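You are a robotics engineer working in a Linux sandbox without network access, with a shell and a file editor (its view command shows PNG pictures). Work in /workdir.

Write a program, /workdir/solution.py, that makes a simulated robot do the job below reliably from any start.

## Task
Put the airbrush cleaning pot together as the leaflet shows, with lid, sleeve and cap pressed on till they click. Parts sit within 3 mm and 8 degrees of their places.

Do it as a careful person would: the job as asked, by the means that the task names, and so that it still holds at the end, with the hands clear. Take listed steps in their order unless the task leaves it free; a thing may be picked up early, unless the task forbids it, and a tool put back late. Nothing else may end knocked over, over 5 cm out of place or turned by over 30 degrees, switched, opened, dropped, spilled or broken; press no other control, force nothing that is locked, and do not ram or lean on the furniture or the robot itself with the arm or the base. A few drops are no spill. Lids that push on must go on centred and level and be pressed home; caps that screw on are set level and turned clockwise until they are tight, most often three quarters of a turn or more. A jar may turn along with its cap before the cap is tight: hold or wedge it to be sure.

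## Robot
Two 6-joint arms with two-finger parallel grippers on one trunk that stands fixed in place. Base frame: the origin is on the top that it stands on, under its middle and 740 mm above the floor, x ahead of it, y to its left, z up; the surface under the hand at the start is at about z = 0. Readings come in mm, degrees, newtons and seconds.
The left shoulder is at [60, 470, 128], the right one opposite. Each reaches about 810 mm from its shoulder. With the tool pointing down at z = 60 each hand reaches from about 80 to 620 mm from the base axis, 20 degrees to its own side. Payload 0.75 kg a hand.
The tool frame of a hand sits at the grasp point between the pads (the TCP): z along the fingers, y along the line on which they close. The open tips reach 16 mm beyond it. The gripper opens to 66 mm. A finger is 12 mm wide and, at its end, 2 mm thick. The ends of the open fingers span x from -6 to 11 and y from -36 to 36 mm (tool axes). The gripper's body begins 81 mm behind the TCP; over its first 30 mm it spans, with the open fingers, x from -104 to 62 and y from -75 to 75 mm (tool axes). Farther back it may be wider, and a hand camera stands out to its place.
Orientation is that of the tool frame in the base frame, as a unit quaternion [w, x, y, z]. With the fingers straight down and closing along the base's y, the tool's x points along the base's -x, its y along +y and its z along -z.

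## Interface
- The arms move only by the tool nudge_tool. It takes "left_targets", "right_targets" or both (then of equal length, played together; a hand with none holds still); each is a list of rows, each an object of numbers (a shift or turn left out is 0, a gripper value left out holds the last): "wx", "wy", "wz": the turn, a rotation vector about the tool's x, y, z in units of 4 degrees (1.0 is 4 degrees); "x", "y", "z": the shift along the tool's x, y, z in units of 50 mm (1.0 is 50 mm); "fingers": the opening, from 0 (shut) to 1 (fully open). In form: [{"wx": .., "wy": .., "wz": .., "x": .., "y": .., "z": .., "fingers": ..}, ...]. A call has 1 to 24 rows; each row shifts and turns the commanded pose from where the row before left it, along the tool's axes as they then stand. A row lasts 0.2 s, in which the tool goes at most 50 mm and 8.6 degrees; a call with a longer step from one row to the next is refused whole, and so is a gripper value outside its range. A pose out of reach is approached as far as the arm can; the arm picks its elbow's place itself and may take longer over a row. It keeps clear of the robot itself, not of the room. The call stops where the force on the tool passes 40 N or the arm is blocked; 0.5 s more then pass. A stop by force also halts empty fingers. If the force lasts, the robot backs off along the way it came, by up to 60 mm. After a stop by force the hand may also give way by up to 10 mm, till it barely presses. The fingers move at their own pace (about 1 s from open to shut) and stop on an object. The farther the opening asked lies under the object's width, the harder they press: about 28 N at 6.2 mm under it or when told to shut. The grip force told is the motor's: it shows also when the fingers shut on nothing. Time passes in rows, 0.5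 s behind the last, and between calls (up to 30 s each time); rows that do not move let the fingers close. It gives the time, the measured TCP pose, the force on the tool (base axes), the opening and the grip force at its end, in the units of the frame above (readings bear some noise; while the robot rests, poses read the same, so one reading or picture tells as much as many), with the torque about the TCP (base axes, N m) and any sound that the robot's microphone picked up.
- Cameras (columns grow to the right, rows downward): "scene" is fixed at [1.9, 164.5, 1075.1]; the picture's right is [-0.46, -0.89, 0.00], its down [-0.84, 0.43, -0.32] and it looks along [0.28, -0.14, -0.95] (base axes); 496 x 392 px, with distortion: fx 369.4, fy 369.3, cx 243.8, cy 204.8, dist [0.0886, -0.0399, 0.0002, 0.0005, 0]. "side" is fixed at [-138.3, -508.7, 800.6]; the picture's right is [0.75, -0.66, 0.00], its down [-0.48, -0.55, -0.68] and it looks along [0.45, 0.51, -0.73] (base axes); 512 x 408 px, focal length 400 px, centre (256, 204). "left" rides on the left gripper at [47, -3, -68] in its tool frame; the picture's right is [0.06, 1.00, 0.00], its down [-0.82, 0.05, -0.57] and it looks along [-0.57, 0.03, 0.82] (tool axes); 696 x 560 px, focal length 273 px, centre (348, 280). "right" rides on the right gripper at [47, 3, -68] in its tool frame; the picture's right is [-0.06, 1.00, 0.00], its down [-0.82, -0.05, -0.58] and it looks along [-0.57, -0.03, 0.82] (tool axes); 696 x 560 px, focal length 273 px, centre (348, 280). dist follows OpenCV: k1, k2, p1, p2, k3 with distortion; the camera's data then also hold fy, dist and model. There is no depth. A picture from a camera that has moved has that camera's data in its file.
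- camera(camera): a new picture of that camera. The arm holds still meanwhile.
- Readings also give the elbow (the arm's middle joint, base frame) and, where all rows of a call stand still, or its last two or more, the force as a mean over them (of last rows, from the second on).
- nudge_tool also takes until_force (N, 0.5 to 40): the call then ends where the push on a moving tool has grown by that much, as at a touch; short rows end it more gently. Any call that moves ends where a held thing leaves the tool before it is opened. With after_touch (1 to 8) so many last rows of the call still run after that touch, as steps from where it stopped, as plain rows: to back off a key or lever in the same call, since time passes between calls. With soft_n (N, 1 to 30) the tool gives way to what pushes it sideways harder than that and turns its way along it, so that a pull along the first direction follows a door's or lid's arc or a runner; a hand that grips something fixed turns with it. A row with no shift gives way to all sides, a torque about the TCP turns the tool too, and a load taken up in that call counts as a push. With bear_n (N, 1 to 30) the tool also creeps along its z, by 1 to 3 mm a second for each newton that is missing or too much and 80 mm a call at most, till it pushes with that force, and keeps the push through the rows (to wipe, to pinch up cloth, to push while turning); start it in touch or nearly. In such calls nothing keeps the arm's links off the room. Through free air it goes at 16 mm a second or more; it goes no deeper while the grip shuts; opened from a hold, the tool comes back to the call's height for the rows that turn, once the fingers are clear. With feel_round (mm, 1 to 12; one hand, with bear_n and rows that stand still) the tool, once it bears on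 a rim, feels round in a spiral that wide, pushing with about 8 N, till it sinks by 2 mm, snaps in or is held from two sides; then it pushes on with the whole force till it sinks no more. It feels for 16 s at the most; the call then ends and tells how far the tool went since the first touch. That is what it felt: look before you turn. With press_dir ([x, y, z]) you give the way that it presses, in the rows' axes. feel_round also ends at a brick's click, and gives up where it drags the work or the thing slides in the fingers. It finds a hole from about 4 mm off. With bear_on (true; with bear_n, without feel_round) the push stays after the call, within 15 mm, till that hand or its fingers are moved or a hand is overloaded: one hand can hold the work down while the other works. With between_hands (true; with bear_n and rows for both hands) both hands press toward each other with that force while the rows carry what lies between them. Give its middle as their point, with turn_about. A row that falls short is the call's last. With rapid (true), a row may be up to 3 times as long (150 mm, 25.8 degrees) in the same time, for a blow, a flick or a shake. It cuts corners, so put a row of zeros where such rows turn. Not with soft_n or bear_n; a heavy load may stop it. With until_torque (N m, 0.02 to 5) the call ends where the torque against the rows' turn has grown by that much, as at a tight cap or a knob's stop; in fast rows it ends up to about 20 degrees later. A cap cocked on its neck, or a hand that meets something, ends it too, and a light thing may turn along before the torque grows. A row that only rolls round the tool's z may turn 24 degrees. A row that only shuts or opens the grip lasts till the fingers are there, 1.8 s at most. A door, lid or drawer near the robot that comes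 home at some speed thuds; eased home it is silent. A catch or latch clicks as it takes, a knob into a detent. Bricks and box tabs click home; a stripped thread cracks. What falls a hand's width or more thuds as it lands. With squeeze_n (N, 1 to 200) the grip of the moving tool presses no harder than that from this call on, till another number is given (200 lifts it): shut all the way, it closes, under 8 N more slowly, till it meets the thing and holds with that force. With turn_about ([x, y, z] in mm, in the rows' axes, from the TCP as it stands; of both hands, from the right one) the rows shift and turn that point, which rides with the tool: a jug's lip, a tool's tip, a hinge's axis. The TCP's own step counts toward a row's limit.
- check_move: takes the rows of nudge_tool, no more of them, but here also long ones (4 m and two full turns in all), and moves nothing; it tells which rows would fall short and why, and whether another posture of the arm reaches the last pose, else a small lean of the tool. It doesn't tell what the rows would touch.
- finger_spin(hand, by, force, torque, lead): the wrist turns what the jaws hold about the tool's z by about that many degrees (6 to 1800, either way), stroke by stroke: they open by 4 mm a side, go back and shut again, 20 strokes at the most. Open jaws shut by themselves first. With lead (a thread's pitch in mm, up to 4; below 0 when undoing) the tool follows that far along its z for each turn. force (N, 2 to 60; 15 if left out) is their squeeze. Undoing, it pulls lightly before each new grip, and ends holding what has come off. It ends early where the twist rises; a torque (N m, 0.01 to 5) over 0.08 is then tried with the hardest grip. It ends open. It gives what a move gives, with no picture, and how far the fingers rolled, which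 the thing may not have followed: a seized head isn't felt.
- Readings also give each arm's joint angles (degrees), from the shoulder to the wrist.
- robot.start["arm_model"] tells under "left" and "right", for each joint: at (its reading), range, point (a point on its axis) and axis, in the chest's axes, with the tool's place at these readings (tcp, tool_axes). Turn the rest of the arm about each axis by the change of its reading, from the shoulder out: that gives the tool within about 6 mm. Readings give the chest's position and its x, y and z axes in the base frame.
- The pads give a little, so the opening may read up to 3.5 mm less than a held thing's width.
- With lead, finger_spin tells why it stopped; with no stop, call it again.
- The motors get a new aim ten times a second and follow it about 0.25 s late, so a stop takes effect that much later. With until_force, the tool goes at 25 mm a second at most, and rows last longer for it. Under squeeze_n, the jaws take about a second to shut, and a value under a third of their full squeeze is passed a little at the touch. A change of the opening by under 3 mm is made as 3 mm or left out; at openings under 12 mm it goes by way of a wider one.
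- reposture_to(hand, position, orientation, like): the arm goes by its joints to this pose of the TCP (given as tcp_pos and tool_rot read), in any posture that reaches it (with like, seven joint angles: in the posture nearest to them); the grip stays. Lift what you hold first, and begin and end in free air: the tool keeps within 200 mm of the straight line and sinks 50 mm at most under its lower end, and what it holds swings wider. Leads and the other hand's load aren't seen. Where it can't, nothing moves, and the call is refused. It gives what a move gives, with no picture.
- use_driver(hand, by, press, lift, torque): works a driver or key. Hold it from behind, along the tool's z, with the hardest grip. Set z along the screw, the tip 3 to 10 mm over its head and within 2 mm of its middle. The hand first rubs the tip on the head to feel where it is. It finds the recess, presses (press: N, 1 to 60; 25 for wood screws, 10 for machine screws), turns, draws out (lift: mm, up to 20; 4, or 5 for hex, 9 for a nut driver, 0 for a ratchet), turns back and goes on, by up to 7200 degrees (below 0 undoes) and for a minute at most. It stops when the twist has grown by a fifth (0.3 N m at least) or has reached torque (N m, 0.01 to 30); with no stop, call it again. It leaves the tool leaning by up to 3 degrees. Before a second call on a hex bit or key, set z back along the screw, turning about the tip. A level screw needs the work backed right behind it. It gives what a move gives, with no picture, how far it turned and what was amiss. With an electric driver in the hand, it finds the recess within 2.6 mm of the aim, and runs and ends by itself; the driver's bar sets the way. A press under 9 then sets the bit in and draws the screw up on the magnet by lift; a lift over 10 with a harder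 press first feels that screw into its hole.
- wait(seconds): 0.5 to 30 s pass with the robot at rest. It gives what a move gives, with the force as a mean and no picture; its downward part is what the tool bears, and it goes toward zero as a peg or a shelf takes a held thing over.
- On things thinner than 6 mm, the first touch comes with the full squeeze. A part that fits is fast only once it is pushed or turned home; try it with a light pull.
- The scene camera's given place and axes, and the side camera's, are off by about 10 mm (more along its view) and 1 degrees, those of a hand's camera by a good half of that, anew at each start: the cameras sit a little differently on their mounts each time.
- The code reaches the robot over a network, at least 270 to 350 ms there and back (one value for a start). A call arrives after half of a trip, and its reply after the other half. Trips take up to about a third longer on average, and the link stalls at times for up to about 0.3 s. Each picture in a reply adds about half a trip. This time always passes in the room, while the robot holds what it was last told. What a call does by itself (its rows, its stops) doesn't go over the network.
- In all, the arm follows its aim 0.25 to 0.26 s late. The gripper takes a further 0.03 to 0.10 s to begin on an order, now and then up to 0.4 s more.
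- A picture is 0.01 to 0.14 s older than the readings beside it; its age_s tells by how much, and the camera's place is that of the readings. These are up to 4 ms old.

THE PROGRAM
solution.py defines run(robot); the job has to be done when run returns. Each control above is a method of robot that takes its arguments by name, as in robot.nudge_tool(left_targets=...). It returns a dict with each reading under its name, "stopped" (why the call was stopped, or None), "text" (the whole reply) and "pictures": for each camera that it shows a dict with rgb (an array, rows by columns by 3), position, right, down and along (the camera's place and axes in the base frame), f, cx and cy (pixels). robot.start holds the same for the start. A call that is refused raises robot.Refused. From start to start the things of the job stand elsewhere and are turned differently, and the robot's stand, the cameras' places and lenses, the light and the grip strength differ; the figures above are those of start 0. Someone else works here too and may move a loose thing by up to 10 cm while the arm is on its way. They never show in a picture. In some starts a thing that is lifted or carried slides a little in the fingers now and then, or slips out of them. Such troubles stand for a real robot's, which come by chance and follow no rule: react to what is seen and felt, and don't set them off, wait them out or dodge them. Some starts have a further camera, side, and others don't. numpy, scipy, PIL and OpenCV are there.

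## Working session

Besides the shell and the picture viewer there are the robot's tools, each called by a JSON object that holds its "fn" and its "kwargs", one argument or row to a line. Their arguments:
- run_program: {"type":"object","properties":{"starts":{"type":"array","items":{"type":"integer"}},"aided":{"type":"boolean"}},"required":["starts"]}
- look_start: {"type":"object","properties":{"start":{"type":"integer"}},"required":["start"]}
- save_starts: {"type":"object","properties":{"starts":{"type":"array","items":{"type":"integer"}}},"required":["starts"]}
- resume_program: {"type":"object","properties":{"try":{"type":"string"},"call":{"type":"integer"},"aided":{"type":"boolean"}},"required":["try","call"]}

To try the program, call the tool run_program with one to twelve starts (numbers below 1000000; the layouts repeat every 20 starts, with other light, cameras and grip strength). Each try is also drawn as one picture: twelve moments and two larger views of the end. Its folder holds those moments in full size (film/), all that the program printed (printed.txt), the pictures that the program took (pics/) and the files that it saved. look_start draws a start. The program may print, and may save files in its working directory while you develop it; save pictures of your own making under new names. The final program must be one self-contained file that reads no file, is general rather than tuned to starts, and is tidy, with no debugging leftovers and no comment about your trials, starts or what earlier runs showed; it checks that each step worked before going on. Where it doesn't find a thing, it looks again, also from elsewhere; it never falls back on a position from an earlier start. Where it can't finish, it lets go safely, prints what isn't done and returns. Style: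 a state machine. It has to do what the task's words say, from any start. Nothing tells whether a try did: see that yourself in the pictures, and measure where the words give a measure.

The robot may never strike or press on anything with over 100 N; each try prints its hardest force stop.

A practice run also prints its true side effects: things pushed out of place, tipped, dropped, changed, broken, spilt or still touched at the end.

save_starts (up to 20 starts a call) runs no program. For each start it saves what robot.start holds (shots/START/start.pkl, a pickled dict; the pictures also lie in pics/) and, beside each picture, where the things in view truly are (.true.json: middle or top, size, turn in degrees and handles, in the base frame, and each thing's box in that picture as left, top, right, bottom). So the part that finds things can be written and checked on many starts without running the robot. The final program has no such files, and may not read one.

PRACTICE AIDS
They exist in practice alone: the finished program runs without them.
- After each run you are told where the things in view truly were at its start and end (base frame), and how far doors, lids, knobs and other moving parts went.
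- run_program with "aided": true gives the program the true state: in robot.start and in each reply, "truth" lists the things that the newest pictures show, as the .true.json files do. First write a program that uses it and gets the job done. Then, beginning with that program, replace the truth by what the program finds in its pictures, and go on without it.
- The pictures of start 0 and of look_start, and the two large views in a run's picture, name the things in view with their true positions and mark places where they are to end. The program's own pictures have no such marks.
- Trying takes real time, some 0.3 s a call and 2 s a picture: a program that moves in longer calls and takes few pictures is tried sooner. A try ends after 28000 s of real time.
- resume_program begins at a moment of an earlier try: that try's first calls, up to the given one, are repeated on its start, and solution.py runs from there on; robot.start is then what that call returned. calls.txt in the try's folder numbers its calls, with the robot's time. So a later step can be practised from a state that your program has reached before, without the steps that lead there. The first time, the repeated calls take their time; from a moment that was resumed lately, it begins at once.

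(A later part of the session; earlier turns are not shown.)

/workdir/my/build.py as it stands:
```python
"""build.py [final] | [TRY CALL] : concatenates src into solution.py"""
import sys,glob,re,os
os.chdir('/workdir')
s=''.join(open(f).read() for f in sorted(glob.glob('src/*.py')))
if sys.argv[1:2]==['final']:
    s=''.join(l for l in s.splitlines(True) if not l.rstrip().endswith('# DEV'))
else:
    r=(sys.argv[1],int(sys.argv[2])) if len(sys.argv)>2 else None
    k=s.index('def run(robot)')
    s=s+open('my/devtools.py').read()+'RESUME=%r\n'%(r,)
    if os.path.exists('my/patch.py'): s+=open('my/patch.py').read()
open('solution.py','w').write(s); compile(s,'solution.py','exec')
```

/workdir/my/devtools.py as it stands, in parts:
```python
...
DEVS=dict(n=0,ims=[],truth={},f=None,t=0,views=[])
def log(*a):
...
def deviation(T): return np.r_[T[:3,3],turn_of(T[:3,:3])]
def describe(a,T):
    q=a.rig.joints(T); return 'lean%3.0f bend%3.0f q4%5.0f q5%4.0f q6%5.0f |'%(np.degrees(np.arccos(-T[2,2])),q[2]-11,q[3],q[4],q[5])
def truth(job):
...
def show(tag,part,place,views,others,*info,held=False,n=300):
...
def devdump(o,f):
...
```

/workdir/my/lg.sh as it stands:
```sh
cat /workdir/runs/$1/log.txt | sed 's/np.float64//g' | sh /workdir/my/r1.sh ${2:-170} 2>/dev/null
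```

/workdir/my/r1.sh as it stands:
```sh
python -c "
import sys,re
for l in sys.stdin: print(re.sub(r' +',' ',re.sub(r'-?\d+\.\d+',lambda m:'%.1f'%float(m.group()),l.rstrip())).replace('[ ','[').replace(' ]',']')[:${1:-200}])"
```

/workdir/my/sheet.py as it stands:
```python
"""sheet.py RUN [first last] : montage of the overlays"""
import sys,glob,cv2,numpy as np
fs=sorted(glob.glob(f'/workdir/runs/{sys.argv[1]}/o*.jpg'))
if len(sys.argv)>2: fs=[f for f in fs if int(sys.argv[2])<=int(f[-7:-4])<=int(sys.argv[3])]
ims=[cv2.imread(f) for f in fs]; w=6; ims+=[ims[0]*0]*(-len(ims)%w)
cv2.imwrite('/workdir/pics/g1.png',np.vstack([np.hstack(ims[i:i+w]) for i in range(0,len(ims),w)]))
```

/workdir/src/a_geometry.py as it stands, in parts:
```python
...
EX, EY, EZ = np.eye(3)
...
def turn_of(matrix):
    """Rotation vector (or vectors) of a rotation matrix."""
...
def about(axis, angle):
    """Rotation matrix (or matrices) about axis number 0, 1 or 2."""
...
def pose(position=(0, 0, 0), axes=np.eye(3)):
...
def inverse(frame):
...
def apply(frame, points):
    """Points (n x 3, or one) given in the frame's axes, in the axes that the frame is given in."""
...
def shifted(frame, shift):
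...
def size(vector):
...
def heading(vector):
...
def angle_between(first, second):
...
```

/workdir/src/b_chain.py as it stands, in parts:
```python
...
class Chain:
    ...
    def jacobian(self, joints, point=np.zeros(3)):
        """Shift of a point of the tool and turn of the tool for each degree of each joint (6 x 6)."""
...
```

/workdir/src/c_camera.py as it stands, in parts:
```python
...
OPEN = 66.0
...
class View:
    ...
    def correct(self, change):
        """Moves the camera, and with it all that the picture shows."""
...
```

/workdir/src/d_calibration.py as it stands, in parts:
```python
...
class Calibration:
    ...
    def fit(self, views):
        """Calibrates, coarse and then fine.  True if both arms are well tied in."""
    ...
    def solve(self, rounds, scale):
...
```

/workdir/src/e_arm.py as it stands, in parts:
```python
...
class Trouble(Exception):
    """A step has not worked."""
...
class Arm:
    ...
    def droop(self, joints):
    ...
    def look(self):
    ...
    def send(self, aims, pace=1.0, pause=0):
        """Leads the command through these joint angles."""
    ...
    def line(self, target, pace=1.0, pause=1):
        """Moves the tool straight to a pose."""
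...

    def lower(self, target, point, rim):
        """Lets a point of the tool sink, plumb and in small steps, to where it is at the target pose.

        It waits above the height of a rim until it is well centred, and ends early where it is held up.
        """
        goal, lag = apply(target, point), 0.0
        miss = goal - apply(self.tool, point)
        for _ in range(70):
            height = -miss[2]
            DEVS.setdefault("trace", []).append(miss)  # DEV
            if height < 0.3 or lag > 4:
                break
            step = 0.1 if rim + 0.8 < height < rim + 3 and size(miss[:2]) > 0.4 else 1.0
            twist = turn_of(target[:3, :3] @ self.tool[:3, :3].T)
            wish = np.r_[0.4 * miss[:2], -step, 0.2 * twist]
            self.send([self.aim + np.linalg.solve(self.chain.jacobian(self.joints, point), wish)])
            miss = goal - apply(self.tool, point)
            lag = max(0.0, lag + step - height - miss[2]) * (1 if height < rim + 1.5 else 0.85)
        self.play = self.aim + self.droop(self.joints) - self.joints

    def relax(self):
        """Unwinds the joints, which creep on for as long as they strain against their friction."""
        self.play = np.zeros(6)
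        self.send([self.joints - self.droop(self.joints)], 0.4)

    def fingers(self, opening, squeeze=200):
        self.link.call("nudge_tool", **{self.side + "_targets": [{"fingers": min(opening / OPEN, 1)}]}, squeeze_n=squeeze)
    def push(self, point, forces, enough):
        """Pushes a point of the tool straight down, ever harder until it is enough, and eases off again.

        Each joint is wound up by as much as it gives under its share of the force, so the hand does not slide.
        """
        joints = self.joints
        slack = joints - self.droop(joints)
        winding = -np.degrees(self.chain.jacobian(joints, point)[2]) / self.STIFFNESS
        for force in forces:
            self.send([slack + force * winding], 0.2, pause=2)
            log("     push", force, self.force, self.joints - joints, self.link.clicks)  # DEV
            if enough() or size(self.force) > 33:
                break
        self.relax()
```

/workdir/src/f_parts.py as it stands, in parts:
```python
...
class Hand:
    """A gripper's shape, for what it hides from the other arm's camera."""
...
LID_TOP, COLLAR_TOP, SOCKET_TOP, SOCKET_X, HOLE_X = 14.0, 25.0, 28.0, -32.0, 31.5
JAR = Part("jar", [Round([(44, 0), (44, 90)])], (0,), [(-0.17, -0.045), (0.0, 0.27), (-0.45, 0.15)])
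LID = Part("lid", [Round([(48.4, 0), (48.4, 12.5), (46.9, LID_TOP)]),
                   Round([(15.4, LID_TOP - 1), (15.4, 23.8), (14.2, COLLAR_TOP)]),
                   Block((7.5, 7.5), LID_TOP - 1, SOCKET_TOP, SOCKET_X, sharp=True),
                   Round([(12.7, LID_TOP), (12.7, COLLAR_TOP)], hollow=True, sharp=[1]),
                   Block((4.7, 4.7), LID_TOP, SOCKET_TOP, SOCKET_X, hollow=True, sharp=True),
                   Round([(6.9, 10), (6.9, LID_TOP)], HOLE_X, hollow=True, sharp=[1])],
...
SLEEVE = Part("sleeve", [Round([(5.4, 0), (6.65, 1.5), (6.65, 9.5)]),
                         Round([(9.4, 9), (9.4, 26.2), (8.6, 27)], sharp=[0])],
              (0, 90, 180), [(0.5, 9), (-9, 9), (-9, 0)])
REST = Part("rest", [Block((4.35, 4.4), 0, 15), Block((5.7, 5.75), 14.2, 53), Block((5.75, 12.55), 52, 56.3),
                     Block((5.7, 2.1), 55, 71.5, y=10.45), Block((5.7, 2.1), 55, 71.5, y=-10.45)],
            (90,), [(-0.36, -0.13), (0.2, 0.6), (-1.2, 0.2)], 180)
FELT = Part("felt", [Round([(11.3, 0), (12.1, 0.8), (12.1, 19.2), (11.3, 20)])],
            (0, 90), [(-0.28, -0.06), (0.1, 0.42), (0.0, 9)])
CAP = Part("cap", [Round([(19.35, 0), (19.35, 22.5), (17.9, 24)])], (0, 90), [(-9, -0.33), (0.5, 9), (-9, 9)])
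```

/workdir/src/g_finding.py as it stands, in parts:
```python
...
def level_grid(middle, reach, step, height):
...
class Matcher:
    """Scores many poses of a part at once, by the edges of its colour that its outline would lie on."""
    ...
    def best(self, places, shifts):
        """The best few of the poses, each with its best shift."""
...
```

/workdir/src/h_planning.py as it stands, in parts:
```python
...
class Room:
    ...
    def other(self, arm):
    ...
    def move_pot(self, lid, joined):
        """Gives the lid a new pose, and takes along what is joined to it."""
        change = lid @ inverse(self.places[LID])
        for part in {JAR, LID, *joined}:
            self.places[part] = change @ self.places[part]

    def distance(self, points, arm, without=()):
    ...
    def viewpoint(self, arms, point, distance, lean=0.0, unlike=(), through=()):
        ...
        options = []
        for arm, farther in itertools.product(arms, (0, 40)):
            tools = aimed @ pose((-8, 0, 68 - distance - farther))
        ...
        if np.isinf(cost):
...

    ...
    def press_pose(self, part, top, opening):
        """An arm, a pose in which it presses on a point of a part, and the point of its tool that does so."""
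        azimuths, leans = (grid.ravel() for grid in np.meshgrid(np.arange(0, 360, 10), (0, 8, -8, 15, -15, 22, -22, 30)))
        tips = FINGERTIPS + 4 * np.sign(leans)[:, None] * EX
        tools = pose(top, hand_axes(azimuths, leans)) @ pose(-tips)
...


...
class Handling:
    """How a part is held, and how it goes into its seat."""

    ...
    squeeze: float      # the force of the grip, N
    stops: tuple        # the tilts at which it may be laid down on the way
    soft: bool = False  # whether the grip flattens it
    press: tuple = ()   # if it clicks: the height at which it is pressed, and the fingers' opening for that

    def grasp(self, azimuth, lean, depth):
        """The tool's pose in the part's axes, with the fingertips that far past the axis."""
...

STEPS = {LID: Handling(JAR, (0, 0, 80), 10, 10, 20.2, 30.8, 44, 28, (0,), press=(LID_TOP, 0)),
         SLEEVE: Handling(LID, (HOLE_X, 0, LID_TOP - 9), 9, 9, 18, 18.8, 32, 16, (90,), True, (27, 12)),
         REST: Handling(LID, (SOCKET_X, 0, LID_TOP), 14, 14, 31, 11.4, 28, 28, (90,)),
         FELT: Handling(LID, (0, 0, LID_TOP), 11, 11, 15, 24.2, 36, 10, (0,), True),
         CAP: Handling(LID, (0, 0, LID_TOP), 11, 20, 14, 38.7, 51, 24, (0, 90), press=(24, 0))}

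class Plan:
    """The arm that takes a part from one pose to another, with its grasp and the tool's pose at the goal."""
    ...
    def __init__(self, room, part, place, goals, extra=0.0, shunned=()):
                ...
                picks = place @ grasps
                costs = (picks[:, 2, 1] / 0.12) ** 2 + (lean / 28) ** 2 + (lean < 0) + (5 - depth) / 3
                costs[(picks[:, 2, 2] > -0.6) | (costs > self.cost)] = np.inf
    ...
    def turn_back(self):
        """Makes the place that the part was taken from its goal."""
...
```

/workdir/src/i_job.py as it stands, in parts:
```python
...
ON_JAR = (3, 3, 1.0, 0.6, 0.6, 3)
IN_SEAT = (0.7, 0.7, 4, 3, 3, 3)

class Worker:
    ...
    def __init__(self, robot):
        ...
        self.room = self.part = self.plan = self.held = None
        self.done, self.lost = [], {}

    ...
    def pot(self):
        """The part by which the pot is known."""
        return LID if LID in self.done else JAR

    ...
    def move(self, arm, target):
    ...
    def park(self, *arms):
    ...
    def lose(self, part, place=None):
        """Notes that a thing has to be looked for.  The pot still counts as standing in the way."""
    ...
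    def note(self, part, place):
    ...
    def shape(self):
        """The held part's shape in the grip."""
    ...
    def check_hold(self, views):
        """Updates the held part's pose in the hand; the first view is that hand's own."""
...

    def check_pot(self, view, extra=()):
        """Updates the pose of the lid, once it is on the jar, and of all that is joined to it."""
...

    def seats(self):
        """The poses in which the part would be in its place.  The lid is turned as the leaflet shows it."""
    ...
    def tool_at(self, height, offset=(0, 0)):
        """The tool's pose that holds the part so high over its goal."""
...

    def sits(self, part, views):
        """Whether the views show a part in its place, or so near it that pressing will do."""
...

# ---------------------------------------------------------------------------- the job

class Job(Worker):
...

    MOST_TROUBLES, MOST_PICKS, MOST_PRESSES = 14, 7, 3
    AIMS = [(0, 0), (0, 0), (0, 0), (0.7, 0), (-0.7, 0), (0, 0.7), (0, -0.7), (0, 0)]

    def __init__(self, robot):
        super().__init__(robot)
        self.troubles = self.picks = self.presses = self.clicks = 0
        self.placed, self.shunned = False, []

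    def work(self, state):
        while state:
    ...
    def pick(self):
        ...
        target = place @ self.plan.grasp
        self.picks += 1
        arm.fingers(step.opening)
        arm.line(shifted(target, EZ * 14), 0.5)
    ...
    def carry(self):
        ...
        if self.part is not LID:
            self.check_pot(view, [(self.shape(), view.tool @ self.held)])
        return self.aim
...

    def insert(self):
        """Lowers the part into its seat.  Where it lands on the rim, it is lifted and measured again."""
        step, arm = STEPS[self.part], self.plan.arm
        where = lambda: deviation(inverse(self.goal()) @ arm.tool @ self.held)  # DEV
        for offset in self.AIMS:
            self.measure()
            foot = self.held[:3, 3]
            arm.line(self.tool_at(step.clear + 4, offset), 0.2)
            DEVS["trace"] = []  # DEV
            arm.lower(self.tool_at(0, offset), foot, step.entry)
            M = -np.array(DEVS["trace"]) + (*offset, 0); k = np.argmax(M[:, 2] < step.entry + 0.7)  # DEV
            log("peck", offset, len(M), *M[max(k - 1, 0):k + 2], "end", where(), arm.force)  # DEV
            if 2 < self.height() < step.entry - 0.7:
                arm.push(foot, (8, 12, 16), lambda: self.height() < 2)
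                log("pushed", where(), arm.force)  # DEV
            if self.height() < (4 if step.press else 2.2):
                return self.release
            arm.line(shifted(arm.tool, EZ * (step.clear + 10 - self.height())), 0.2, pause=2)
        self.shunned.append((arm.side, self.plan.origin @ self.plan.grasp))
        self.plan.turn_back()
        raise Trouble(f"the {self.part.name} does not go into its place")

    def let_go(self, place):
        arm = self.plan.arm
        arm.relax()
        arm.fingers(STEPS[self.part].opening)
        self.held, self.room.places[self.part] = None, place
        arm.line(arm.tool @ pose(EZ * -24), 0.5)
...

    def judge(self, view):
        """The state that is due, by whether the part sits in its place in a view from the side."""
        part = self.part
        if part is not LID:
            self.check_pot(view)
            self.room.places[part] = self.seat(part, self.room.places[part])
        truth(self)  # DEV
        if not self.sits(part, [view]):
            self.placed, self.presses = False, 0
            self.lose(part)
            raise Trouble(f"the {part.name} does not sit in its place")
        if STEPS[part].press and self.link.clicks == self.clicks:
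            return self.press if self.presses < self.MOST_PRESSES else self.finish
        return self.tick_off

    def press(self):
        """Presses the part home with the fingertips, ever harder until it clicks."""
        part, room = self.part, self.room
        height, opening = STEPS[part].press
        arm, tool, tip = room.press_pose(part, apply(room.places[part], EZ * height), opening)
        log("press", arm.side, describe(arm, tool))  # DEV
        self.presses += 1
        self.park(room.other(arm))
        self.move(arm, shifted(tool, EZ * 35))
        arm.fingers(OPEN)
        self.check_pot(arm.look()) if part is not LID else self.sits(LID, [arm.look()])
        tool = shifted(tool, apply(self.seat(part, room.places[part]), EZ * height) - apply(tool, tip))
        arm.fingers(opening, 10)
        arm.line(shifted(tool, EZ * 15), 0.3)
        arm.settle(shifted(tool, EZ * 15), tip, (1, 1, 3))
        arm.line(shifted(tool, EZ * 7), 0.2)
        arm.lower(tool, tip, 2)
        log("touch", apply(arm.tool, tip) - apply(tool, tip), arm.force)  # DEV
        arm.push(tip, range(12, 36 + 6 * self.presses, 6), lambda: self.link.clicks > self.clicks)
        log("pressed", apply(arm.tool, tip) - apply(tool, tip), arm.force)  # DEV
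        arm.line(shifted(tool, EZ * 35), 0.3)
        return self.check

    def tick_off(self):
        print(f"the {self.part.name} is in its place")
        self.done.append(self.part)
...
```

```bash
cd /workdir && cp -r src src_024 && python - <<'E'
import re
def sub(f,a,b,n=1):
    s=open(f).read(); assert s.count(a)>=1,(f,a); open(f,'w').write(s.replace(a,b) if n==0 else s.replace(a,b,n))
H='src/h_planning.py'; J='src/i_job.py'; A='src/e_arm.py'
sub(H,'''        for part in {JAR, LID, *joined}:
            self.places[part] = change @ self.places[part]
''','''        for part in {JAR, *joined}:
            self.places[part] = change @ self.places[part]
        self.places[LID] = lid
''')
sub(H,"itertools.product(arms, (0, 40)):","itertools.product(arms, (0, 40, 90, 150)):")
sub(H,'''    stops: tuple        # the tilts at which it may be laid down on the way
    soft: bool = False  # whether the grip flattens it
    press: tuple = ()   # if it clicks: the height at which it is pressed, and the fingers' opening for that
''','''    stops: tuple        # the tilts at which it may be laid down on the way
    press: tuple        # the height at which it is pressed home, and the fingers' opening for that
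    soft: bool = False  # whether the grip flattens it
    clicks: bool = False
''')
s=open(H).read(); a=s.index('STEPS = {'); b=s.index('class Plan:')
s=s[:a]+'''STEPS = {LID: Handling(JAR, (0, 0, 80), 10, 10, 20.2, 30.8, 44, 28, (0,), (LID_TOP, 0), clicks=True),
         SLEEVE: Handling(LID, (HOLE_X, 0, LID_TOP - 9), 9, 9, 18, 18.8, 32, 16, (90,), (27, 12), True, True),
         REST: Handling(LID, (SOCKET_X, 0, LID_TOP), 14, 14, 26, 11.4, 28, 28, (90,), (71.5, 19)),
         FELT: Handling(LID, (0, 0, LID_TOP), 11, 11, 15, 24.2, 36, 10, (0,), (20, 8), soft=True),
         CAP: Handling(LID, (0, 0, LID_TOP), 11, 20, 14, 38.7, 51, 24, (0, 90), (24, 0), clicks=True)}


'''+s[b:]
open(H,'w').write(s)
sub(H,"(lean / 28) ** 2 + (lean < 0) + (5 - depth) / 3","(lean / 28) ** 2 + (5 - depth) / 3\n                costs += (lean < 0) * (12 if part is REST else 2)")
sub(H,'''        azimuths, leans = (grid.ravel() for grid in np.meshgrid(np.arange(0, 360, 10), (0, 8, -8, 15, -15, 22, -22, 30)))
''','''        azimuths = heading(self.places[part][:3, 0]) + np.arange(0, 360, 180 if part is REST else 10)
        azimuths, leans = (grid.ravel() for grid in np.meshgrid(azimuths, (0, 8, -8, 15, -15, 22, -22, 30)))
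''')
s=open(A).read(); a=s.index('    def lower('); b=s.index('    def relax(')
s=s[:a]+'''    def lower(self, target, point, rim):
        """Lets a point of the tool sink, plumb and in small steps, to where it is at the target pose.

        It lingers above the height of a rim until it is well centred, and ends early where it is held up.
        """
        goal, lag = apply(target, point), 0.0
        sinking = np.linalg.solve(self.chain.jacobian(self.joints, point), np.r_[-EZ, 0, 0, 0])
        winding = 0.7 * self.FRICTION * np.clip(sinking / 0.06, -1, 1)
        self.send([self.aim + np.where(self.play * winding < winding ** 2, winding - self.play, 0)], 0.3)
        miss = goal - apply(self.tool, point)
        DEVS["trace"] = [np.r_[-miss, 0, 0]]  # DEV
        for _ in range(90):
            height = -miss[2]
            if height < 0.3 or lag > (4 if height < rim + 1.5 else 12):
                break
            step = 0.1 if rim + 0.6 < height < rim + 3 and size(miss[:2]) > 0.45 else 1.0
            twist = turn_of(target[:3, :3] @ self.tool[:3, :3].T)
            wish = np.r_[0.4 * miss[:2], -step, 0.2 * twist]
            self.send([self.aim + np.linalg.solve(self.chain.jacobian(self.joints, point), wish)])
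            miss = goal - apply(self.tool, point)
            lag = 0.0 if -miss[2] < rim + 1.5 <= height else max(0.0, lag + step - height - miss[2])
            DEVS["trace"].append(np.r_[-miss, step, lag])  # DEV
        devdump(dict(trace=DEVS["trace"], rim=rim, joints=self.joints), "t%d.pkl" % DEVS["n"])  # DEV
        self.play = self.aim + self.droop(self.joints) - self.joints

'''+s[b:]
s=s.replace("if enough() or size(self.force) > 33:","if enough() or size(self.force) > 35:")
open(A,'w').write(s)

s=open(J).read()
a=s.index('    def check_pot('); b=s.index('    def seats(')
s=s[:a]+'''    def check_pot(self, views, extra=()):
        """Updates the pose of the lid, once it is on the jar, and of all that is joined to it."""
        before, others = self.room.places[LID], self.room.others(LID) + list(extra)
        fits = [fit(LID, before, views, ON_JAR, others, reach=10)]
        if fits[0][1] < 0.8:
            turned = before @ pose(axes=about(2, np.arange(-20, 21, 4)))
            for place in Matcher(LID, views, others).best(turned, level_grid((0, 0), 15, 1.5, 0).reshape(-1, 3))[:2]:
                fits.append(fit(LID, place, views, ON_JAR, others))
        place, share = max(fits, key=lambda found: found[1])
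        show("lid", LID, place, views, others, [round(f[1], 2) for f in fits], deviation(inverse(before) @ place))  # DEV
        if share < 0.55:
            self.lose(LID)
            raise Trouble("the pot is not where it was")
        self.note(LID, place)

    def measure(self):
        """Looks with both hands at the held part and its seat.  The lid, which both see, ties the views together."""
        arm, room = self.plan.arm, self.room
        arm.relax()
        views = own, side = arm.look(), room.other(arm).look()
        side.screens = [(Hand(arm.opening), own.tool)]
        if self.part is LID:
            self.check_hold([own])
            lid, others = own.tool @ self.held, room.others()
        else:
            load = (self.shape(), own.tool @ self.held)
            self.check_pot(views, [load])
            others = room.others(LID) + [load]
            lid = fit(LID, room.places[LID], [own], SHIFTED, others, reach=5)[0]
            self.note(LID, lid)
        seen, share = fit(LID, lid, [side], (4, 4, 3, 0.6, 0.6, 0.6), others, reach=10)
        show("side", LID, seen, [side], others, share, deviation(inverse(lid) @ seen))  # DEV
        if share > 0.55:
            side.correct(lid @ inverse(seen))
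        if self.part is not LID:
            self.check_hold(views if share > 0.55 else [own])
            return
        jar, share = fit(JAR, room.places[JAR], [side], (4, 4, 1.5, 0.4, 0.4, 1), others + [(LID, lid)])
        show("jar", JAR, jar, [side], others + [(LID, lid)], share, deviation(inverse(room.places[JAR]) @ jar))  # DEV
        if share < 0.45:
            self.lose(JAR)
            raise Trouble("the jar is not where it was")
        self.note(JAR, jar)

'''+s[b:]
a=s.index('    def sits('); b=s.index('# ---------------------------------------------------------------------------- the job')
s=s[:a]+'''    def proudness(self, part, views):
        """How far the views show a part to stand proud of its seat; infinite if it is not in the seat at all."""
        others = self.room.others(part)
        seat = self.seat(part, self.room.places[part])
        spread = (3, 3, 3, 2, 2, 5) if part is LID else IN_SEAT
        fits = [fit(part, shifted(seat, EZ * rise), views, spread, others, reach=6) for rise in (0, 4, 8)]
        place, share = max(fits, key=lambda found: found[1])
        miss = inverse(seat) @ place
        show("sits", part, place, views, others, [round(f[1], 2) for f in fits], deviation(miss))  # DEV
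        if share < 0.55 or angle_between(miss[:3, 2], EZ) > 7 or miss[2, 3] > STEPS[part].entry - 2:
            return np.inf
        if part is LID:
            self.room.move_pot(fit(LID, shifted(place, EZ * -miss[2, 3]), views, ON_JAR, others)[0], self.done)
        return miss[2, 3]


'''+s[b:]
s=s.replace("IN_SEAT = (","SHIFTED = (2, 2, 1.0, 0.1, 0.1, 0.2)\nIN_SEAT = (")
s=s.replace('''    MOST_TROUBLES, MOST_PICKS, MOST_PRESSES = 14, 7, 3
    AIMS = [(0, 0), (0, 0), (0, 0), (0.7, 0), (-0.7, 0), (0, 0.7), (0, -0.7), (0, 0)]
''','''    MOST_TROUBLES, MOST_PICKS, MOST_PRESSES = 14, 7, 3
    AIMS = [(0, 0)] * 4 + [(0.5, 0), (-0.5, 0), (0, 0.5), (0, -0.5)] + [(0, 0)] * 2 + [(1, 0), (-1, 0), (0, 1), (0, -1)]
''')
s=s.replace("self.troubles = self.picks = self.presses = self.clicks = 0","self.troubles = self.picks = self.landings = self.presses = self.clicks = 0")
s=s.replace("self.check_pot(view, [(self.shape(), view.tool @ self.held)])","self.check_pot([view], [(self.shape(), view.tool @ self.held)])")
s=s.replace("        self.picks += 1\n","        self.picks, self.landings = self.picks + 1, 0\n")
a=s.index('    def insert('); b=s.index('    def let_go(')
s=s[:a]+'''    def insert(self):
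        """Lowers the part into its seat.  Where it lands on the rim, it is lifted to be measured again."""
        step, arm = STEPS[self.part], self.plan.arm
        where = lambda: deviation(inverse(self.goal()) @ arm.tool @ self.held)  # DEV
        self.measure()
        foot = self.held[:3, 3]
        arm.lower(self.tool_at(0, self.AIMS[self.landings]), foot, step.entry)
        M = np.array(DEVS["trace"])[:, :3] + (*self.AIMS[self.landings], 0); k = np.argmax(M[:, 2] < step.entry + 0.5)  # DEV
        log("peck", self.AIMS[self.landings], len(M), *M[max(k - 1, 0):k + 2], "end", where(), arm.force)  # DEV
        while 3 < (height := self.height()) < step.entry - 0.2:
            arm.push(foot, range(6, min(19, step.squeeze + 1), 4), lambda: self.height() < height - 1.5)
            log("pushed", where(), arm.force)  # DEV
            if self.height() > height - 1.5:
                break
            arm.lower(shifted(arm.tool, EZ * -self.height()), foot, step.entry)
            log("lowered", where(), arm.force)  # DEV
        if self.height() < step.entry - 4.5:
            return self.release
        arm.line(shifted(arm.tool, EZ * (step.clear + 10 - self.height())), 0.2, pause=2)
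        self.landings += 1
        if self.landings < len(self.AIMS):
            return self.insert
        self.shunned.append((arm.side, self.plan.origin @ self.plan.grasp))
        self.plan.turn_back()
        raise Trouble(f"the {self.part.name} does not go into its place")

'''+s[b:]
a=s.index('    def judge('); b=s.index('    def tick_off(')
s=s[:a]+'''    def judge(self, view):
        """The state that is due, by how the part sits in a view from the side."""
        part = self.part
        if part is not LID:
            self.check_pot([view])
            self.room.places[part] = self.seat(part, self.room.places[part])
        truth(self)  # DEV
        self.proud = self.proudness(part, [view])
        if np.isinf(self.proud):
            self.placed, self.presses = False, 0
            self.lose(part)
            raise Trouble(f"the {part.name} does not sit in its place")
        if self.proud > 2 or STEPS[part].clicks and self.link.clicks == self.clicks:
            return self.press if self.presses < self.MOST_PRESSES else self.finish
        return self.tick_off

    def press(self):
        """Presses the part home with the fingertips; one that clicks ever harder until it does."""
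        part, step, room = self.part, STEPS[self.part], self.room
        height, opening = step.press
        arm, tool, tip = room.press_pose(part, apply(room.places[part], EZ * height), opening)
        log("press", arm.side, describe(arm, tool))  # DEV
        self.presses += 1
        self.park(room.other(arm))
        self.move(arm, shifted(tool, EZ * 35))
        arm.fingers(OPEN)
        self.check_pot([arm.look()])
        tool = shifted(tool, apply(self.seat(part, room.places[part]), EZ * height) - apply(tool, tip))
        arm.fingers(opening, 10)
        arm.line(shifted(tool, EZ * (self.proud + 12)), 0.3)
        arm.lower(tool, tip, self.proud + 1)
        log("touch", apply(arm.tool, tip) - apply(tool, tip), arm.force)  # DEV
        if step.clicks:
            arm.push(tip, range(12, 36 + 6 * self.presses, 6), lambda: self.link.clicks > self.clicks)
        else:
            arm.push(tip, range(4, 4 + 6 * self.presses, 3), lambda: apply(arm.tool, tip)[2] < apply(tool, tip)[2] + 0.5)
        log("pressed", apply(arm.tool, tip) - apply(tool, tip), arm.force)  # DEV
        arm.line(shifted(tool, EZ * 35), 0.3)
        return self.check

'''+s[b:]
s=s.replace("self.placed, self.shunned = False, []\n\n    def work","self.placed, self.proud, self.shunned = False, 0.0, []\n\n    def work")
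open(J,'w').write(s)
E
sed -i 's/np.degrees(np.arccos(-T\[2,2\]))/np.degrees(np.arccos(min(1,-T[2,2])))/' my/devtools.py
python my/build.py && echo built
```

```text
built
```

```bash
cd /workdir && sed -i 's/return LID if LID in self.done else JAR/return LID if self.done or self.placed else JAR/; s/self.done, self.lost = \[\], {}/self.done, self.lost, self.placed = [], {}, False/; s/self.placed, self.proud, self.shunned = False, 0.0, \[\]/self.proud, self.shunned = 0.0, []/' src/i_job.py && python my/build.py && grep -n "self.placed" src/i_job.py
```

```text
21:        self.done, self.lost, self.placed = [], {}, False
26:        return LID if self.done or self.placed else JAR
280:        return self.check if self.placed else self.approach if self.part else self.inspect
403:        self.placed = True
421:            self.placed, self.presses = False, 0
455:        self.picks, self.presses, self.placed, self.shunned = 0, 0, False, []
```

{"fn": "run_program", "kwargs": {
  "starts": [3,2,0,1],
  "aided": true
}}

```text
start 3: the program ran to its end; ended at 689 s after 462 calls; force stops 0; side effects: none; picture: runs/026_start3/film.png
truly, at the start (base frame, mm): glass jar middle [348.0, 13.0, 57.0], turned 26.0 degrees; forked rest middle [203.0, 286.0, 18.0], turned -164.0 degrees; felt filter middle [235.0, 170.0, 22.0], turned 29.0 degrees; pot lid middle [208.0, 78.0, 26.0], turned 76.0 degrees; rubber inlet sleeve middle [220.0, -265.0, 21.0], turned -89.0 degrees; filter cap middle [325.0, -162.0, 24.0], turned -45.0 degrees; cleaning pot leaflet middle [528.0, -12.0, 133.0], turned -90.0 degrees; work board middle [255.0, 27.0, 12.0], turned -88.0 degrees
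truly, at the end (base frame, mm): glass jar middle [351.0, 13.0, 57.0], turned 28.0 degrees; forked rest middle [349.0, 45.0, 142.0], turned -85.0 degrees; felt filter middle [351.0, 13.0, 116.0], turned 4.0 degrees; pot lid middle [351.0, 13.0, 106.0], turned -85.0 degrees; rubber inlet sleeve middle [354.0, -18.0, 111.0], turned -176.0 degrees; filter cap middle [351.0, 13.0, 118.0], turned -61.0 degrees
the lid is in its place
the sleeve is in its place
the rest is in its place
the felt is in its place
the cap is in its place
the pot is put together

start 2: the program ran to its end; ended at 725 s after 499 calls; force stops 0; side effects: none; picture: runs/026_start2/film.png
truly, at the start (base frame, mm): glass jar middle [334.0, 11.0, 57.0], turned -103.0 degrees; forked rest middle [207.0, 259.0, 18.0], turned -165.0 degrees; felt filter middle [348.0, -105.0, 22.0], turned -105.0 degrees; pot lid middle [210.0, 160.0, 26.0], turned -79.0 degrees; rubber inlet sleeve middle [170.0, -99.0, 21.0], turned -180.0 degrees; filter cap middle [307.0, 110.0, 24.0], turned 36.0 degrees; work board middle [254.0, -2.0, 12.0], turned -90.0 degrees; cleaning pot leaflet middle [521.0, 3.0, 133.0], turned -92.0 degrees
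truly, at the end (base frame, mm): glass jar middle [333.0, 12.0, 57.0], turned -103.0 degrees; forked rest middle [333.0, 44.0, 142.0], turned -91.0 degrees; felt filter middle [333.0, 12.0, 116.0], turned -104.0 degrees; pot lid middle [333.0, 12.0, 106.0], turned -91.0 degrees; rubber inlet sleeve middle [333.0, -20.0, 111.0], turned -179.0 degrees; filter cap middle [333.0, 12.0, 118.0], turned 79.0 degrees; display stand box middle [322.0, 674.0, 8.0], turned -92.0 degrees
the lid is in its place
the sleeve is in its place
the rest is in its place
the felt is in its place
the cap is in its place
the pot is put together

start 0: the program ran to its end; ended at 628 s after 409 calls; force stops 0; side effects: none; picture: runs/026_start0/film.png
truly, at the start (base frame, mm): glass jar middle [288.0, -20.0, 57.0], turned 87.0 degrees; forked rest middle [217.0, 244.0, 18.0], turned -170.0 degrees; felt filter middle [325.0, -105.0, 22.0], turned -39.0 degrees; pot lid middle [184.0, 134.0, 26.0], turned -130.0 degrees; rubber inlet sleeve middle [185.0, -306.0, 21.0], turned 143.0 degrees; filter cap middle [193.0, 10.0, 24.0], turned 47.0 degrees; display stand box middle [322.0, 674.0, 8.0], turned -92.0 degrees; work board middle [238.0, -20.0, 12.0], turned -95.0 degrees
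truly, at the end (base frame, mm): glass jar middle [287.0, -22.0, 57.0], turned 95.0 degrees; forked rest middle [285.0, 10.0, 142.0], turned -90.0 degrees; felt filter middle [287.0, -22.0, 116.0], turned -37.0 degrees; pot lid middle [287.0, -22.0, 106.0], turned -88.0 degrees; rubber inlet sleeve middle [288.0, -54.0, 111.0], turned -147.0 degrees; filter cap middle [287.0, -22.0, 118.0], turned 4.0 degrees; display stand box middle [322.0, 674.0, 8.0], turned -92.0 degrees
the lid is in its place
the sleeve is in its place
the rest is in its place
the felt is in its place
the cap is in its place
the pot is put together

start 1: the program ran to its end; ended at 754 s after 443 calls; force stops 0; side effects: none; picture: runs/026_start1/film.png
truly, at the start (base frame, mm): glass jar middle [296.0, 39.0, 57.0], turned 96.0 degrees; forked rest middle [314.0, 278.0, 18.0], turned -163.0 degrees; felt filter middle [295.0, -64.0, 22.0], turned -163.0 degrees; pot lid middle [330.0, 167.0, 26.0], turned -90.0 degrees; rubber inlet sleeve middle [284.0, -222.0, 21.0], turned -74.0 degrees; filter cap middle [426.0, 76.0, 24.0], turned -41.0 degrees; work board middle [361.0, 18.0, 12.0], turned -90.0 degrees; cleaning pot leaflet middle [631.0, -25.0, 133.0], turned -92.0 degrees
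truly, at the end (base frame, mm): glass jar middle [336.0, -247.0, 57.0], turned 98.0 degrees; forked rest middle [335.0, -215.0, 142.0], turned -88.0 degrees; felt filter middle [292.0, -338.0, 10.0], turned -4.0 degrees; pot lid middle [336.0, -247.0, 106.0], turned -88.0 degrees; rubber inlet sleeve middle [337.0, -278.0, 111.0], turned -144.0 degrees; filter cap middle [426.0, 76.0, 24.0], turned -41.0 degrees; display stand box middle [422.0, 674.0, 8.0], turned -92.0 degrees
aim: the right arm has no free way
the lid is in its place
the sleeve is in its place
the rest is in its place
release: the pot is not where it was
check: the pot is not where it was
check: the pot is not where it was
check: the felt does not sit in its place
approach: no grasp takes the felt to its place
approach: no grasp takes the felt to its place
approach: no grasp takes the felt to its place
approach: no grasp takes the felt to its place
approach: no grasp takes the felt to its place
approach: no grasp takes the felt to its place
approach: no grasp takes the felt to its place
approach: no grasp takes the felt to its place
approach: no grasp takes the felt to its place
not done: felt, cap
```

```bash
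cd /workdir; sh my/lg.sh 026_start1 200 | grep -v search | head -170
```

```text
== survey None call 0 t 0
== find None call 37 t 73.0
== approach lid call 37 t 73.0
 0 spot jar 1.0 0.5 0.4 0.5
plan lid left 1.5 False lean 0 bend 92 q4 -2 q5 59 q6 3 | lean 0 bend 58 q4 -1 q5 82 q6 -10 |
 1 spot lid 1.0 1.0 0.4 0.2
== pick lid call 42 t 95.9
grip [0.5 0.6 0.0] 30.4 26.9 [2.6 -2. 8.9]
 2 held lid [(0.9)] [0.7 0.6 -0.5 0.1 -0.1 -0.2] 30.4 26.6
== carry lid call 48 t 104.6
 3 held lid [(0.9)] [0.7 0.5 -0.5 0.1 -0.1 -0.2] 30.4 27.2
== aim lid call 50 t 109.7
watch lean 50 bend102 q4 -48 q5 38 q6 65 | 237.0
TROUBLE Trouble('the right arm has no free way')
== recover lid call 51 t 111.5
== find lid call 53 t 115.2
== carry lid call 53 t 115.2
 4 held lid [(0.9)] [0.7 0.6 -0.5 0.1 -0.1 -0.3] 30.4 26.9
== aim lid call 55 t 117.1
watch lean 50 bend102 q4 -48 q5 38 q6 65 | 237.0
== insert lid call 59 t 128.4
 5 held lid [(0.9)] [0.7 0.6 -0.5 0.1 -0.1 -0.4] 30.4 26.8
 6 side lid 1.0 [-0.8 0.6 -0.8 -0.0 0.0 -0.2]
 7 jar jar 0.8 [-0.5 -0.4 0.2 0.1 0.0 0.]
peck (0, 0) 16 [0.1 0.9 13.8] [0.2 0.4 9.1] [0.3 0.3 8.8] end [0.7 0.3 2.3 0.2 -0.1 -0.1] [2.9 -5. 2.5]
== release lid call 78 t 148.0
 TRUTH lid [0.0, 0.0, 50.0] y-91.0 t0; jar [295. 39. 57.]
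 8 sits lid [(1.0), (1.0), (1.0)] [-1.1 -0.5 1.0 -0.3 -0.1 -1.0]
== press lid call 83 t 153.5
press left lean 0 bend 59 q4 -1 q5 81 q6 -9 |
 9 lid lid [(0.9)] [1. -0.8 0.9 0. 0.1 0.4]
touch [-0.2 0.3 -0.1] [1.6 -3. 2.9]
 push 12 [7.6 -14.6 15.4] [0.0 -0.4 0.7 0.0 -0.7 0.0] 0
 push 18 [4.5 -8.1 18.2] [0.0 -0.5 0.8 0.0 -0.8 0.0] 0
 push 24 [1.2 -4.4 20.7] [0.1 -0.5 0.8 -0.1 -0.7 0.1] 0
 call 111 {} None ['heard: snap']
 push 30 [-3. 3.4 19.8] [0.1 -0.4 0.8 -0.1 -0.8 0.1] 1
pressed [-0.4 1.1 -1.1] [6.1 -10.5 3.1]
== check lid call 113 t 202.1
 TRUTH lid [0.0, 0.0, 49.0] y-91.0 t0; jar [294. 40. 57.]
 10 sits lid [(1.0), (1.0), (0.4)] [0.0 0.6 -1.4 0.0 -0.0 -0.1]
== tick_off lid call 116 t 206.5
== find lid call 116 t 206.5
== approach sleeve call 116 t 206.5
plan sleeve right 6.0 False lean 42 bend137 q4 -83 q5 31 q6 -54 | lean 48 bend 69 q4 51 q5 69 q6 -100 |
 11 spot sleeve 0.9 1.0 0.5 0.2
== pick sleeve call 121 t 222.3
grip [-0.1 0.5 0.2] 14.3 15.3 [-1. -2.7 5.]
 12 held sleeve [(0.9)] [-0.0 0.1 -0.5 0.2 0.3 -0.1] 14.0 14.7
== carry sleeve call 132 t 236.6
 13 held sleeve [(0.8)] [0.5 0.0 -0.9 0.1 1.3 -0.0] 13.9 14.6
 14 lid lid [(1.0)] [0.1 0.0 -0.3 0.1 -0.2 0.1]
== aim sleeve call 135 t 247.8
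watch lean 40 bend 95 q4 27 q5 38 q6 -43 | 145.7
== insert sleeve call 138 t 257.0
 15 lid lid [(0.9)] [-0.1 -0.1 0.3 0.0 0.1 -0.2]
 16 side lid 0.9 [-0.0 0.1 0.2 -0.0 -0.0 0.0]
 17 held sleeve [(0.9)] [-0.4 -0.1 -0.6 -0.1 1.0 0.1] 17.9 17.2
 18 held sleeve [(0.9)] [-0.4 -0.1 -0.6 -0.1 1.0 0.1] 17.9 17.2
peck (0, 0) 21 [0.0 0.4 9.8] [0.2 0.2 8.9] [0.2 0.4 8.6] end [0.1 0.3 0.9 -0.1 0.0 -0.0] [-2.3 -4.2 4.7]
== release sleeve call 162 t 282.0
 19 lid lid [(0.9)] [0.3 -0.4 0.2 -0.1 0. -1.4]
 TRUTH lid [0.0, 0.0, 49.0] y-92.0 t0; sleeve [-2.0, -31.0, 55.0] y-149.0 t0; jar [294. 39. 57.]
 20 sits sleeve [(1.0), (1.0), (0.5)] [0.1 0.0 1.2 -0.1 0.3 -0.]
== press sleeve call 167 t 287.5
press left lean 8 bend 56 q4 -1 q5 76 q6 -1 |
 21 lid lid [(1.0)] [0.1 -0.2 0.1 -0.0 0.1 -0.2]
touch [0.8 0.5 0.8] [7.7 -12.6 10.8]
 call 184 {} None ['heard: snap']
 push 12 [5.5 -12.3 20.5] [0.0 -0.3 0.7 0.1 -0.9 -0.1] 2
pressed [1.4 -0.1 0.2] [-6.7 10.8 -0.9]
== check sleeve call 186 t 320.5
 22 lid lid [(1.0)] [-0.3 -0.3 0.0 -0.0 0.0 0.0]
 TRUTH lid [0.0, 0.0, 49.0] y-92.0 t0; sleeve [-1.0, -32.0, 54.0] y-149.0 t0; jar [293. 40. 57.]
 23 sits sleeve [(1.0), (1.0), (1.0)] [0.1 -0.1 0.4 -0.0 0.2 -0.]
== tick_off sleeve call 189 t 325.0
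== find sleeve call 189 t 325.0
== approach rest call 189 t 325.0
plan rest left 6.5 False lean 42 bend129 q4 63 q5 46 q6 53 | lean 48 bend105 q4 -59 q5 39 q6 88 |
 24 spot rest 0.0 0.0 3.5 2.6
plan rest left 6.7 False lean 42 bend128 q4 70 q5 39 q6 57 | lean 48 bend105 q4 -59 q5 39 q6 88 |
 25 spot rest 0.8 1.0 0.2 0.2
== pick rest call 196 t 337.9
grip [0.7 0.1 0.5] 10.9 27.0 [-3.5 2.5 5.1]
 26 held rest [(0.8)] [-1.6 0.2 0.5 0.4 1.9 -0.0] 10.9 27.1
== carry rest call 205 t 350.2
 27 held rest [(0.8)] [-1.7 0.2 0.4 0.5 2.5 -0.1] 10.9 26.6
 28 lid lid [(1.0)] [-0.1 0.4 -0.1 0.1 -0.1 0.]
== aim rest call 208 t 361.4
watch lean 30 bend 63 q4 6 q5 60 q6 -13 | 197.6
== insert rest call 211 t 370.1
 29 lid lid [(1.0)] [0.1 -0.2 0.1 -0.0 -0.0 -0.0]
 30 side lid 1.0 [-0.2 -0.0 -0.7 -0.1 -0.1 -0.1]
 31 held rest [(0.9)] [-1.1 0.1 0.2 0.5 0.0 -0.0] 10.9 27.7
 32 held rest [(0.9)] [-1.1 0.1 0.2 0.5 0.0 -0.0] 10.9 27.7
peck (0, 0) 18 [0.1 -0.9 14.6] [0.1 -0.8 14.4] [0.2 -1.4 14.4] end [1.3 0.3 14.4 0.1 -0.4 -0.3] [1.5 -0.5 4.6]
== insert rest call 233 t 394.1
 33 lid lid [(1.0)] [-0.1 0. -0.2 0.0 0.0 -0.1]
 34 side lid 1.0 [-0.2 -0.3 -0.3 -0.1 -0.1 0.0]
 35 held rest [(0.9)] [-1.0 0.1 0.1 0.4 -0.2 -0.0] 10.9 26.9
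 36 held rest [(0.9)] [-1.0 0.1 0.1 0.4 -0.2 -0.0] 10.9 26.9
peck (0, 0) 19 [-0.6 0.8 14.8] [0.0 0.3 14.4] [0.3 0.1 14.1] end [0.7 0.8 13.6 0.1 -0.1 -0.2] [0.4 1. 2.9]
 push 6 [5.3 -4.3 5.] [-0.1 -0.0 0.1 0.2 -0.1 0.1] 2
 push 10 [2.2 -1. 4.7] [0.0 0.0 0.7 -0.2 -0.1 1.1] 2
pushed [-1.7 -1.3 9.1 0.4 0.3 -0.9] [-1.9 1.1 -2.3]
lowered [-1.3 -1.3 6.7 0.5 -0.3 -1.0] [1. -0.2 5.5]
 push 6 [4.8 -2.9 5.6] [0.0 -0.1 0.2 -0.3 -0.2 0.7] 2
 push 10 [3.1 -1.2 8.] [0.1 0.0 0.5 -0.7 -0.3 1.4] 2
pushed [-1.8 -1.3 4.0 1.1 -0.6 -1.6] [0.7 -1.5 -0.2]
lowered [-1.5 -1.1 0.9 1.1 -0.9 -1.4] [1. -0.4 6.6]
== release rest call 278 t 443.3
 37 lid lid [(0.9)] [-0.1 -0.3 -0.4 -0.1 -0.2 0.5]
 TRUTH lid [0.0, 0.0, 49.0] y-92.0 t0; sleeve [-1.0, -31.0, 54.0] y-148.0 t0; rest [1.0, 32.0, 85.0] y-94.0 t0; jar [292. 41. 57.]
 38 sits rest [(1.0), (1.0), (0.7)] [0.2 -0.1 0.1 -0.1 -0.5 -1.9]
== tick_off rest call 283 t 448.6
== find rest call 283 t 448.6
== approach felt call 283 t 448.6
plan felt right 1.4 False lean 20 bend 95 q4 6 q5 35 q6 -17 | lean 20 bend 60 q4 0 q5 60 q6 -3 |
 39 spot felt 1.0 0.7 0.2 0.0
== pick felt call 287 t 459.3
grip [-0.4 0.1 1.0] 17.5 7.2 [3.8 5.3 -0.5]
 40 held felt [(0.8)] [-0.1 -0.0 0.6 0.1 0.8 -0.2] 16.5 7.9
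== carry felt call 299 t 475.9
 41 held felt [(0.9)] [-0.7 0.0 0.9 -0.1 1.8 0.1] 16.5 8.2
 42 lid lid [(0.9)] [0.1 -0.1 0.3 -0.1 -0. 2.1]
== aim felt call 301 t 482.0
watch lean 50 bend 81 q4 -53 q5 79 q6 102 | 185.0
== insert felt call 304 t 492.4
 43 lid lid [(0.9)] [0.1 0.1 0.1 0.1 0.2 1.6]
 44 side lid 0.9 [0.1 0.1 0.4 0.0 0.0 0.1]
 45 held felt [(0.9)] [-0.1 -0.1 0.4 -0.2 1.2 -0.1] 16.5 8.6
 46 held felt [(0.9)] [-0.1 -0.1 0.4 -0.2 1.2 -0.1] 16.5 8.6
peck (0, 0) 26 [-0.0 -0.5 11.8] [0.3 -0.3 10.8] [0.5 0.3 10.6] end [1.1 0.7 9.7 0.1 -0.4 0.] [3.5 8.3 9.5]
 push 6 [-5.1 -10.2 -2.9] [-0.0 -0.0 0.3 -0.0 0.1 -0.] 2
pushed [-0.9 0.9 9.4 0.1 0.1 -0.1] [-3.3 -5.6 -2.9]
== insert felt call 336 t 529.9
 47 lid lid [(0.9)] [-0.1 -0.0 0.3 0.0 0.1 -0.0]
 48 side lid 0.9 [0.2 0.1 0.4 -0. -0.1 0.]
 49 held felt [(0.9)] [0.1 -0.1 0.3 -0.3 0.2 -0.3] 16.4 8.4
 50 held felt [(0.9)] [0.1 -0.1 0.3 -0.3 0.2 -0.3] 16.4 8.4
peck (0, 0) 34 [0.5 0.3 12.2] [0.3 -1.0 11.5] [0.0 -0.9 9.7] end [-0.9 -0.1 0.3 0.0 0.1 -0.1] [-0.4 -2.1 5.]
== release felt call 373 t 568.8
 51 lid lid [(0.2), (0.3), (0.3)] [20.3 -10.9 -0.1 0.1 0.1 12.1]
TROUBLE Trouble('the pot is not where it was')
== recover felt call 378 t 578.8
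== find felt call 383 t 592.3
== check felt call 388 t 606.2
 52 lid lid [(0.0), (0.0), (0.0)] [0. 0. 0. 0. 0. 0.]
TROUBLE Trouble('the pot is not where it was')
== recover felt call 390 t 613.0
== find felt call 391 t 615.7
 call 408 {} None ['heard: thud']
== check felt call 417 t 689.4
 53 lid lid [(0.0), (0.0), (0.0)] [0. 0. 0. 0. 0. 0.]
TROUBLE Trouble('the pot is not where it was')
== recover felt call 419 t 694.3
== find felt call 420 t 697.1
== check felt call 424 t 705.9
 54 lid lid [(1.0)] [0.3 -0.1 -0.3 -0.0 0.1 -0.8]
 TRUTH lid [0.0, 0.0, 49.0] y-88.0 t0; sleeve [1.0, -31.0, 54.0] y-144.0 t0; rest [-1.0, 32.0, 85.0] y-88.0 t0; jar [336. -247. 57.]
 55 sits felt [(0.3), (0.4), (0.4)] [-0.1 0.2 6.6 0.1 -0.1 -0.]
TROUBLE Trouble('the felt does not sit in its place')
== recover felt call 426 t 710.8
== find felt call 427 t 713.4
== approach felt call 433 t 723.7
TROUBLE Trouble('no grasp takes the felt to its place')
== recover felt call 433 t 723.7
== find felt call 434 t 728.1
== approach felt call 434 t 728.1
TROUBLE Trouble('no grasp takes the felt to its place')
```

View /workdir/runs/026_start1/film.png

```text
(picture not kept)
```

View /workdir/runs/026_start0/film.png

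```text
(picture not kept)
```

```bash
cd /workdir && cat my/big.py; sed -n 370,428p runs/026_start1/calls.txt | cut -c1-200; ls runs/026_start1/pics | tail -40; python my/sheet.py 026_start1 45 55
```

```text
"""big.py RUN n n n : large overlays"""
exec(open('my/lv.py').read())
ims=[]
for n in sys.argv[2:]:
    d=devload('runs/%s/v%03d.pkl'%(sys.argv[1],int(n))); ims.append(overlay(d['views'][0],d['part'],d['place'],d['others'],600,d['held']))
save('g1',tile(ims,min(3,len(ims))))
370 565.6 s nudge_tool
371 566.6 s nudge_tool
372 567.7 s nudge_tool
373 568.8 s nudge_tool
374 569.8 s nudge_tool
375 575.7 s nudge_tool
376 577.4 s nudge_tool
377 578.8 s nudge_tool
378 579.2 s camera
379 581.6 s wait
380 582.7 s nudge_tool
381 584.5 s nudge_tool
382 590.4 s nudge_tool
383 592.3 s nudge_tool
384 598.3 s nudge_tool
385 602.3 s nudge_tool
386 602.6 s camera
387 606.2 s nudge_tool
388 606.6 s camera
389 613.0 s nudge_tool
390 613.4 s camera
391 615.7 s wait
392 619.6 s nudge_tool
393 620.0 s camera
394 621.4 s nudge_tool
395 623.8 s nudge_tool
396 624.2 s camera
397 628.6 s nudge_tool
398 631.3 s nudge_tool
399 631.7 s camera
400 637.7 s nudge_tool
401 638.1 s camera
402 642.3 s nudge_tool
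403 645.7 s nudge_tool
404 646.1 s camera
405 652.7 s nudge_tool
406 653.1 s camera
407 656.7 s nudge_tool
408 659.6 s nudge_tool
409 659.9 s camera
410 667.4 s nudge_tool
411 667.7 s camera
412 674.0 s nudge_tool
413 674.4 s camera
414 681.2 s nudge_tool
415 681.5 s camera
416 689.4 s nudge_tool
417 689.7 s camera
418 694.3 s nudge_tool
419 694.7 s camera
420 697.1 s wait
421 701.3 s nudge_tool
422 701.7 s camera
423 705.9 s nudge_tool
424 706.2 s camera
425 710.8 s nudge_tool
426 711.2 s camera
427 713.4 s wait
428 715.2 s nudge_tool
432_left.json
432_left.png
434_left.json
434_left.png
437_left.json
437_left.png
440_right.json
440_right.png
443_right.json
443_right.png
445_left.json
445_left.png
449_right.json
449_right.png
451_left.json
451_left.png
454_right.json
454_right.png
456_left.json
456_left.png
458_right.json
458_right.png
461_left.json
461_left.png
463_right.json
463_right.png
465_right.json
465_right.png
468_right.json
468_right.png
470_left.json
470_left.png
472_left.json
472_left.png
475_right.json
475_right.png
478_left.json
478_left.png
480_left.json
480_left.png
```

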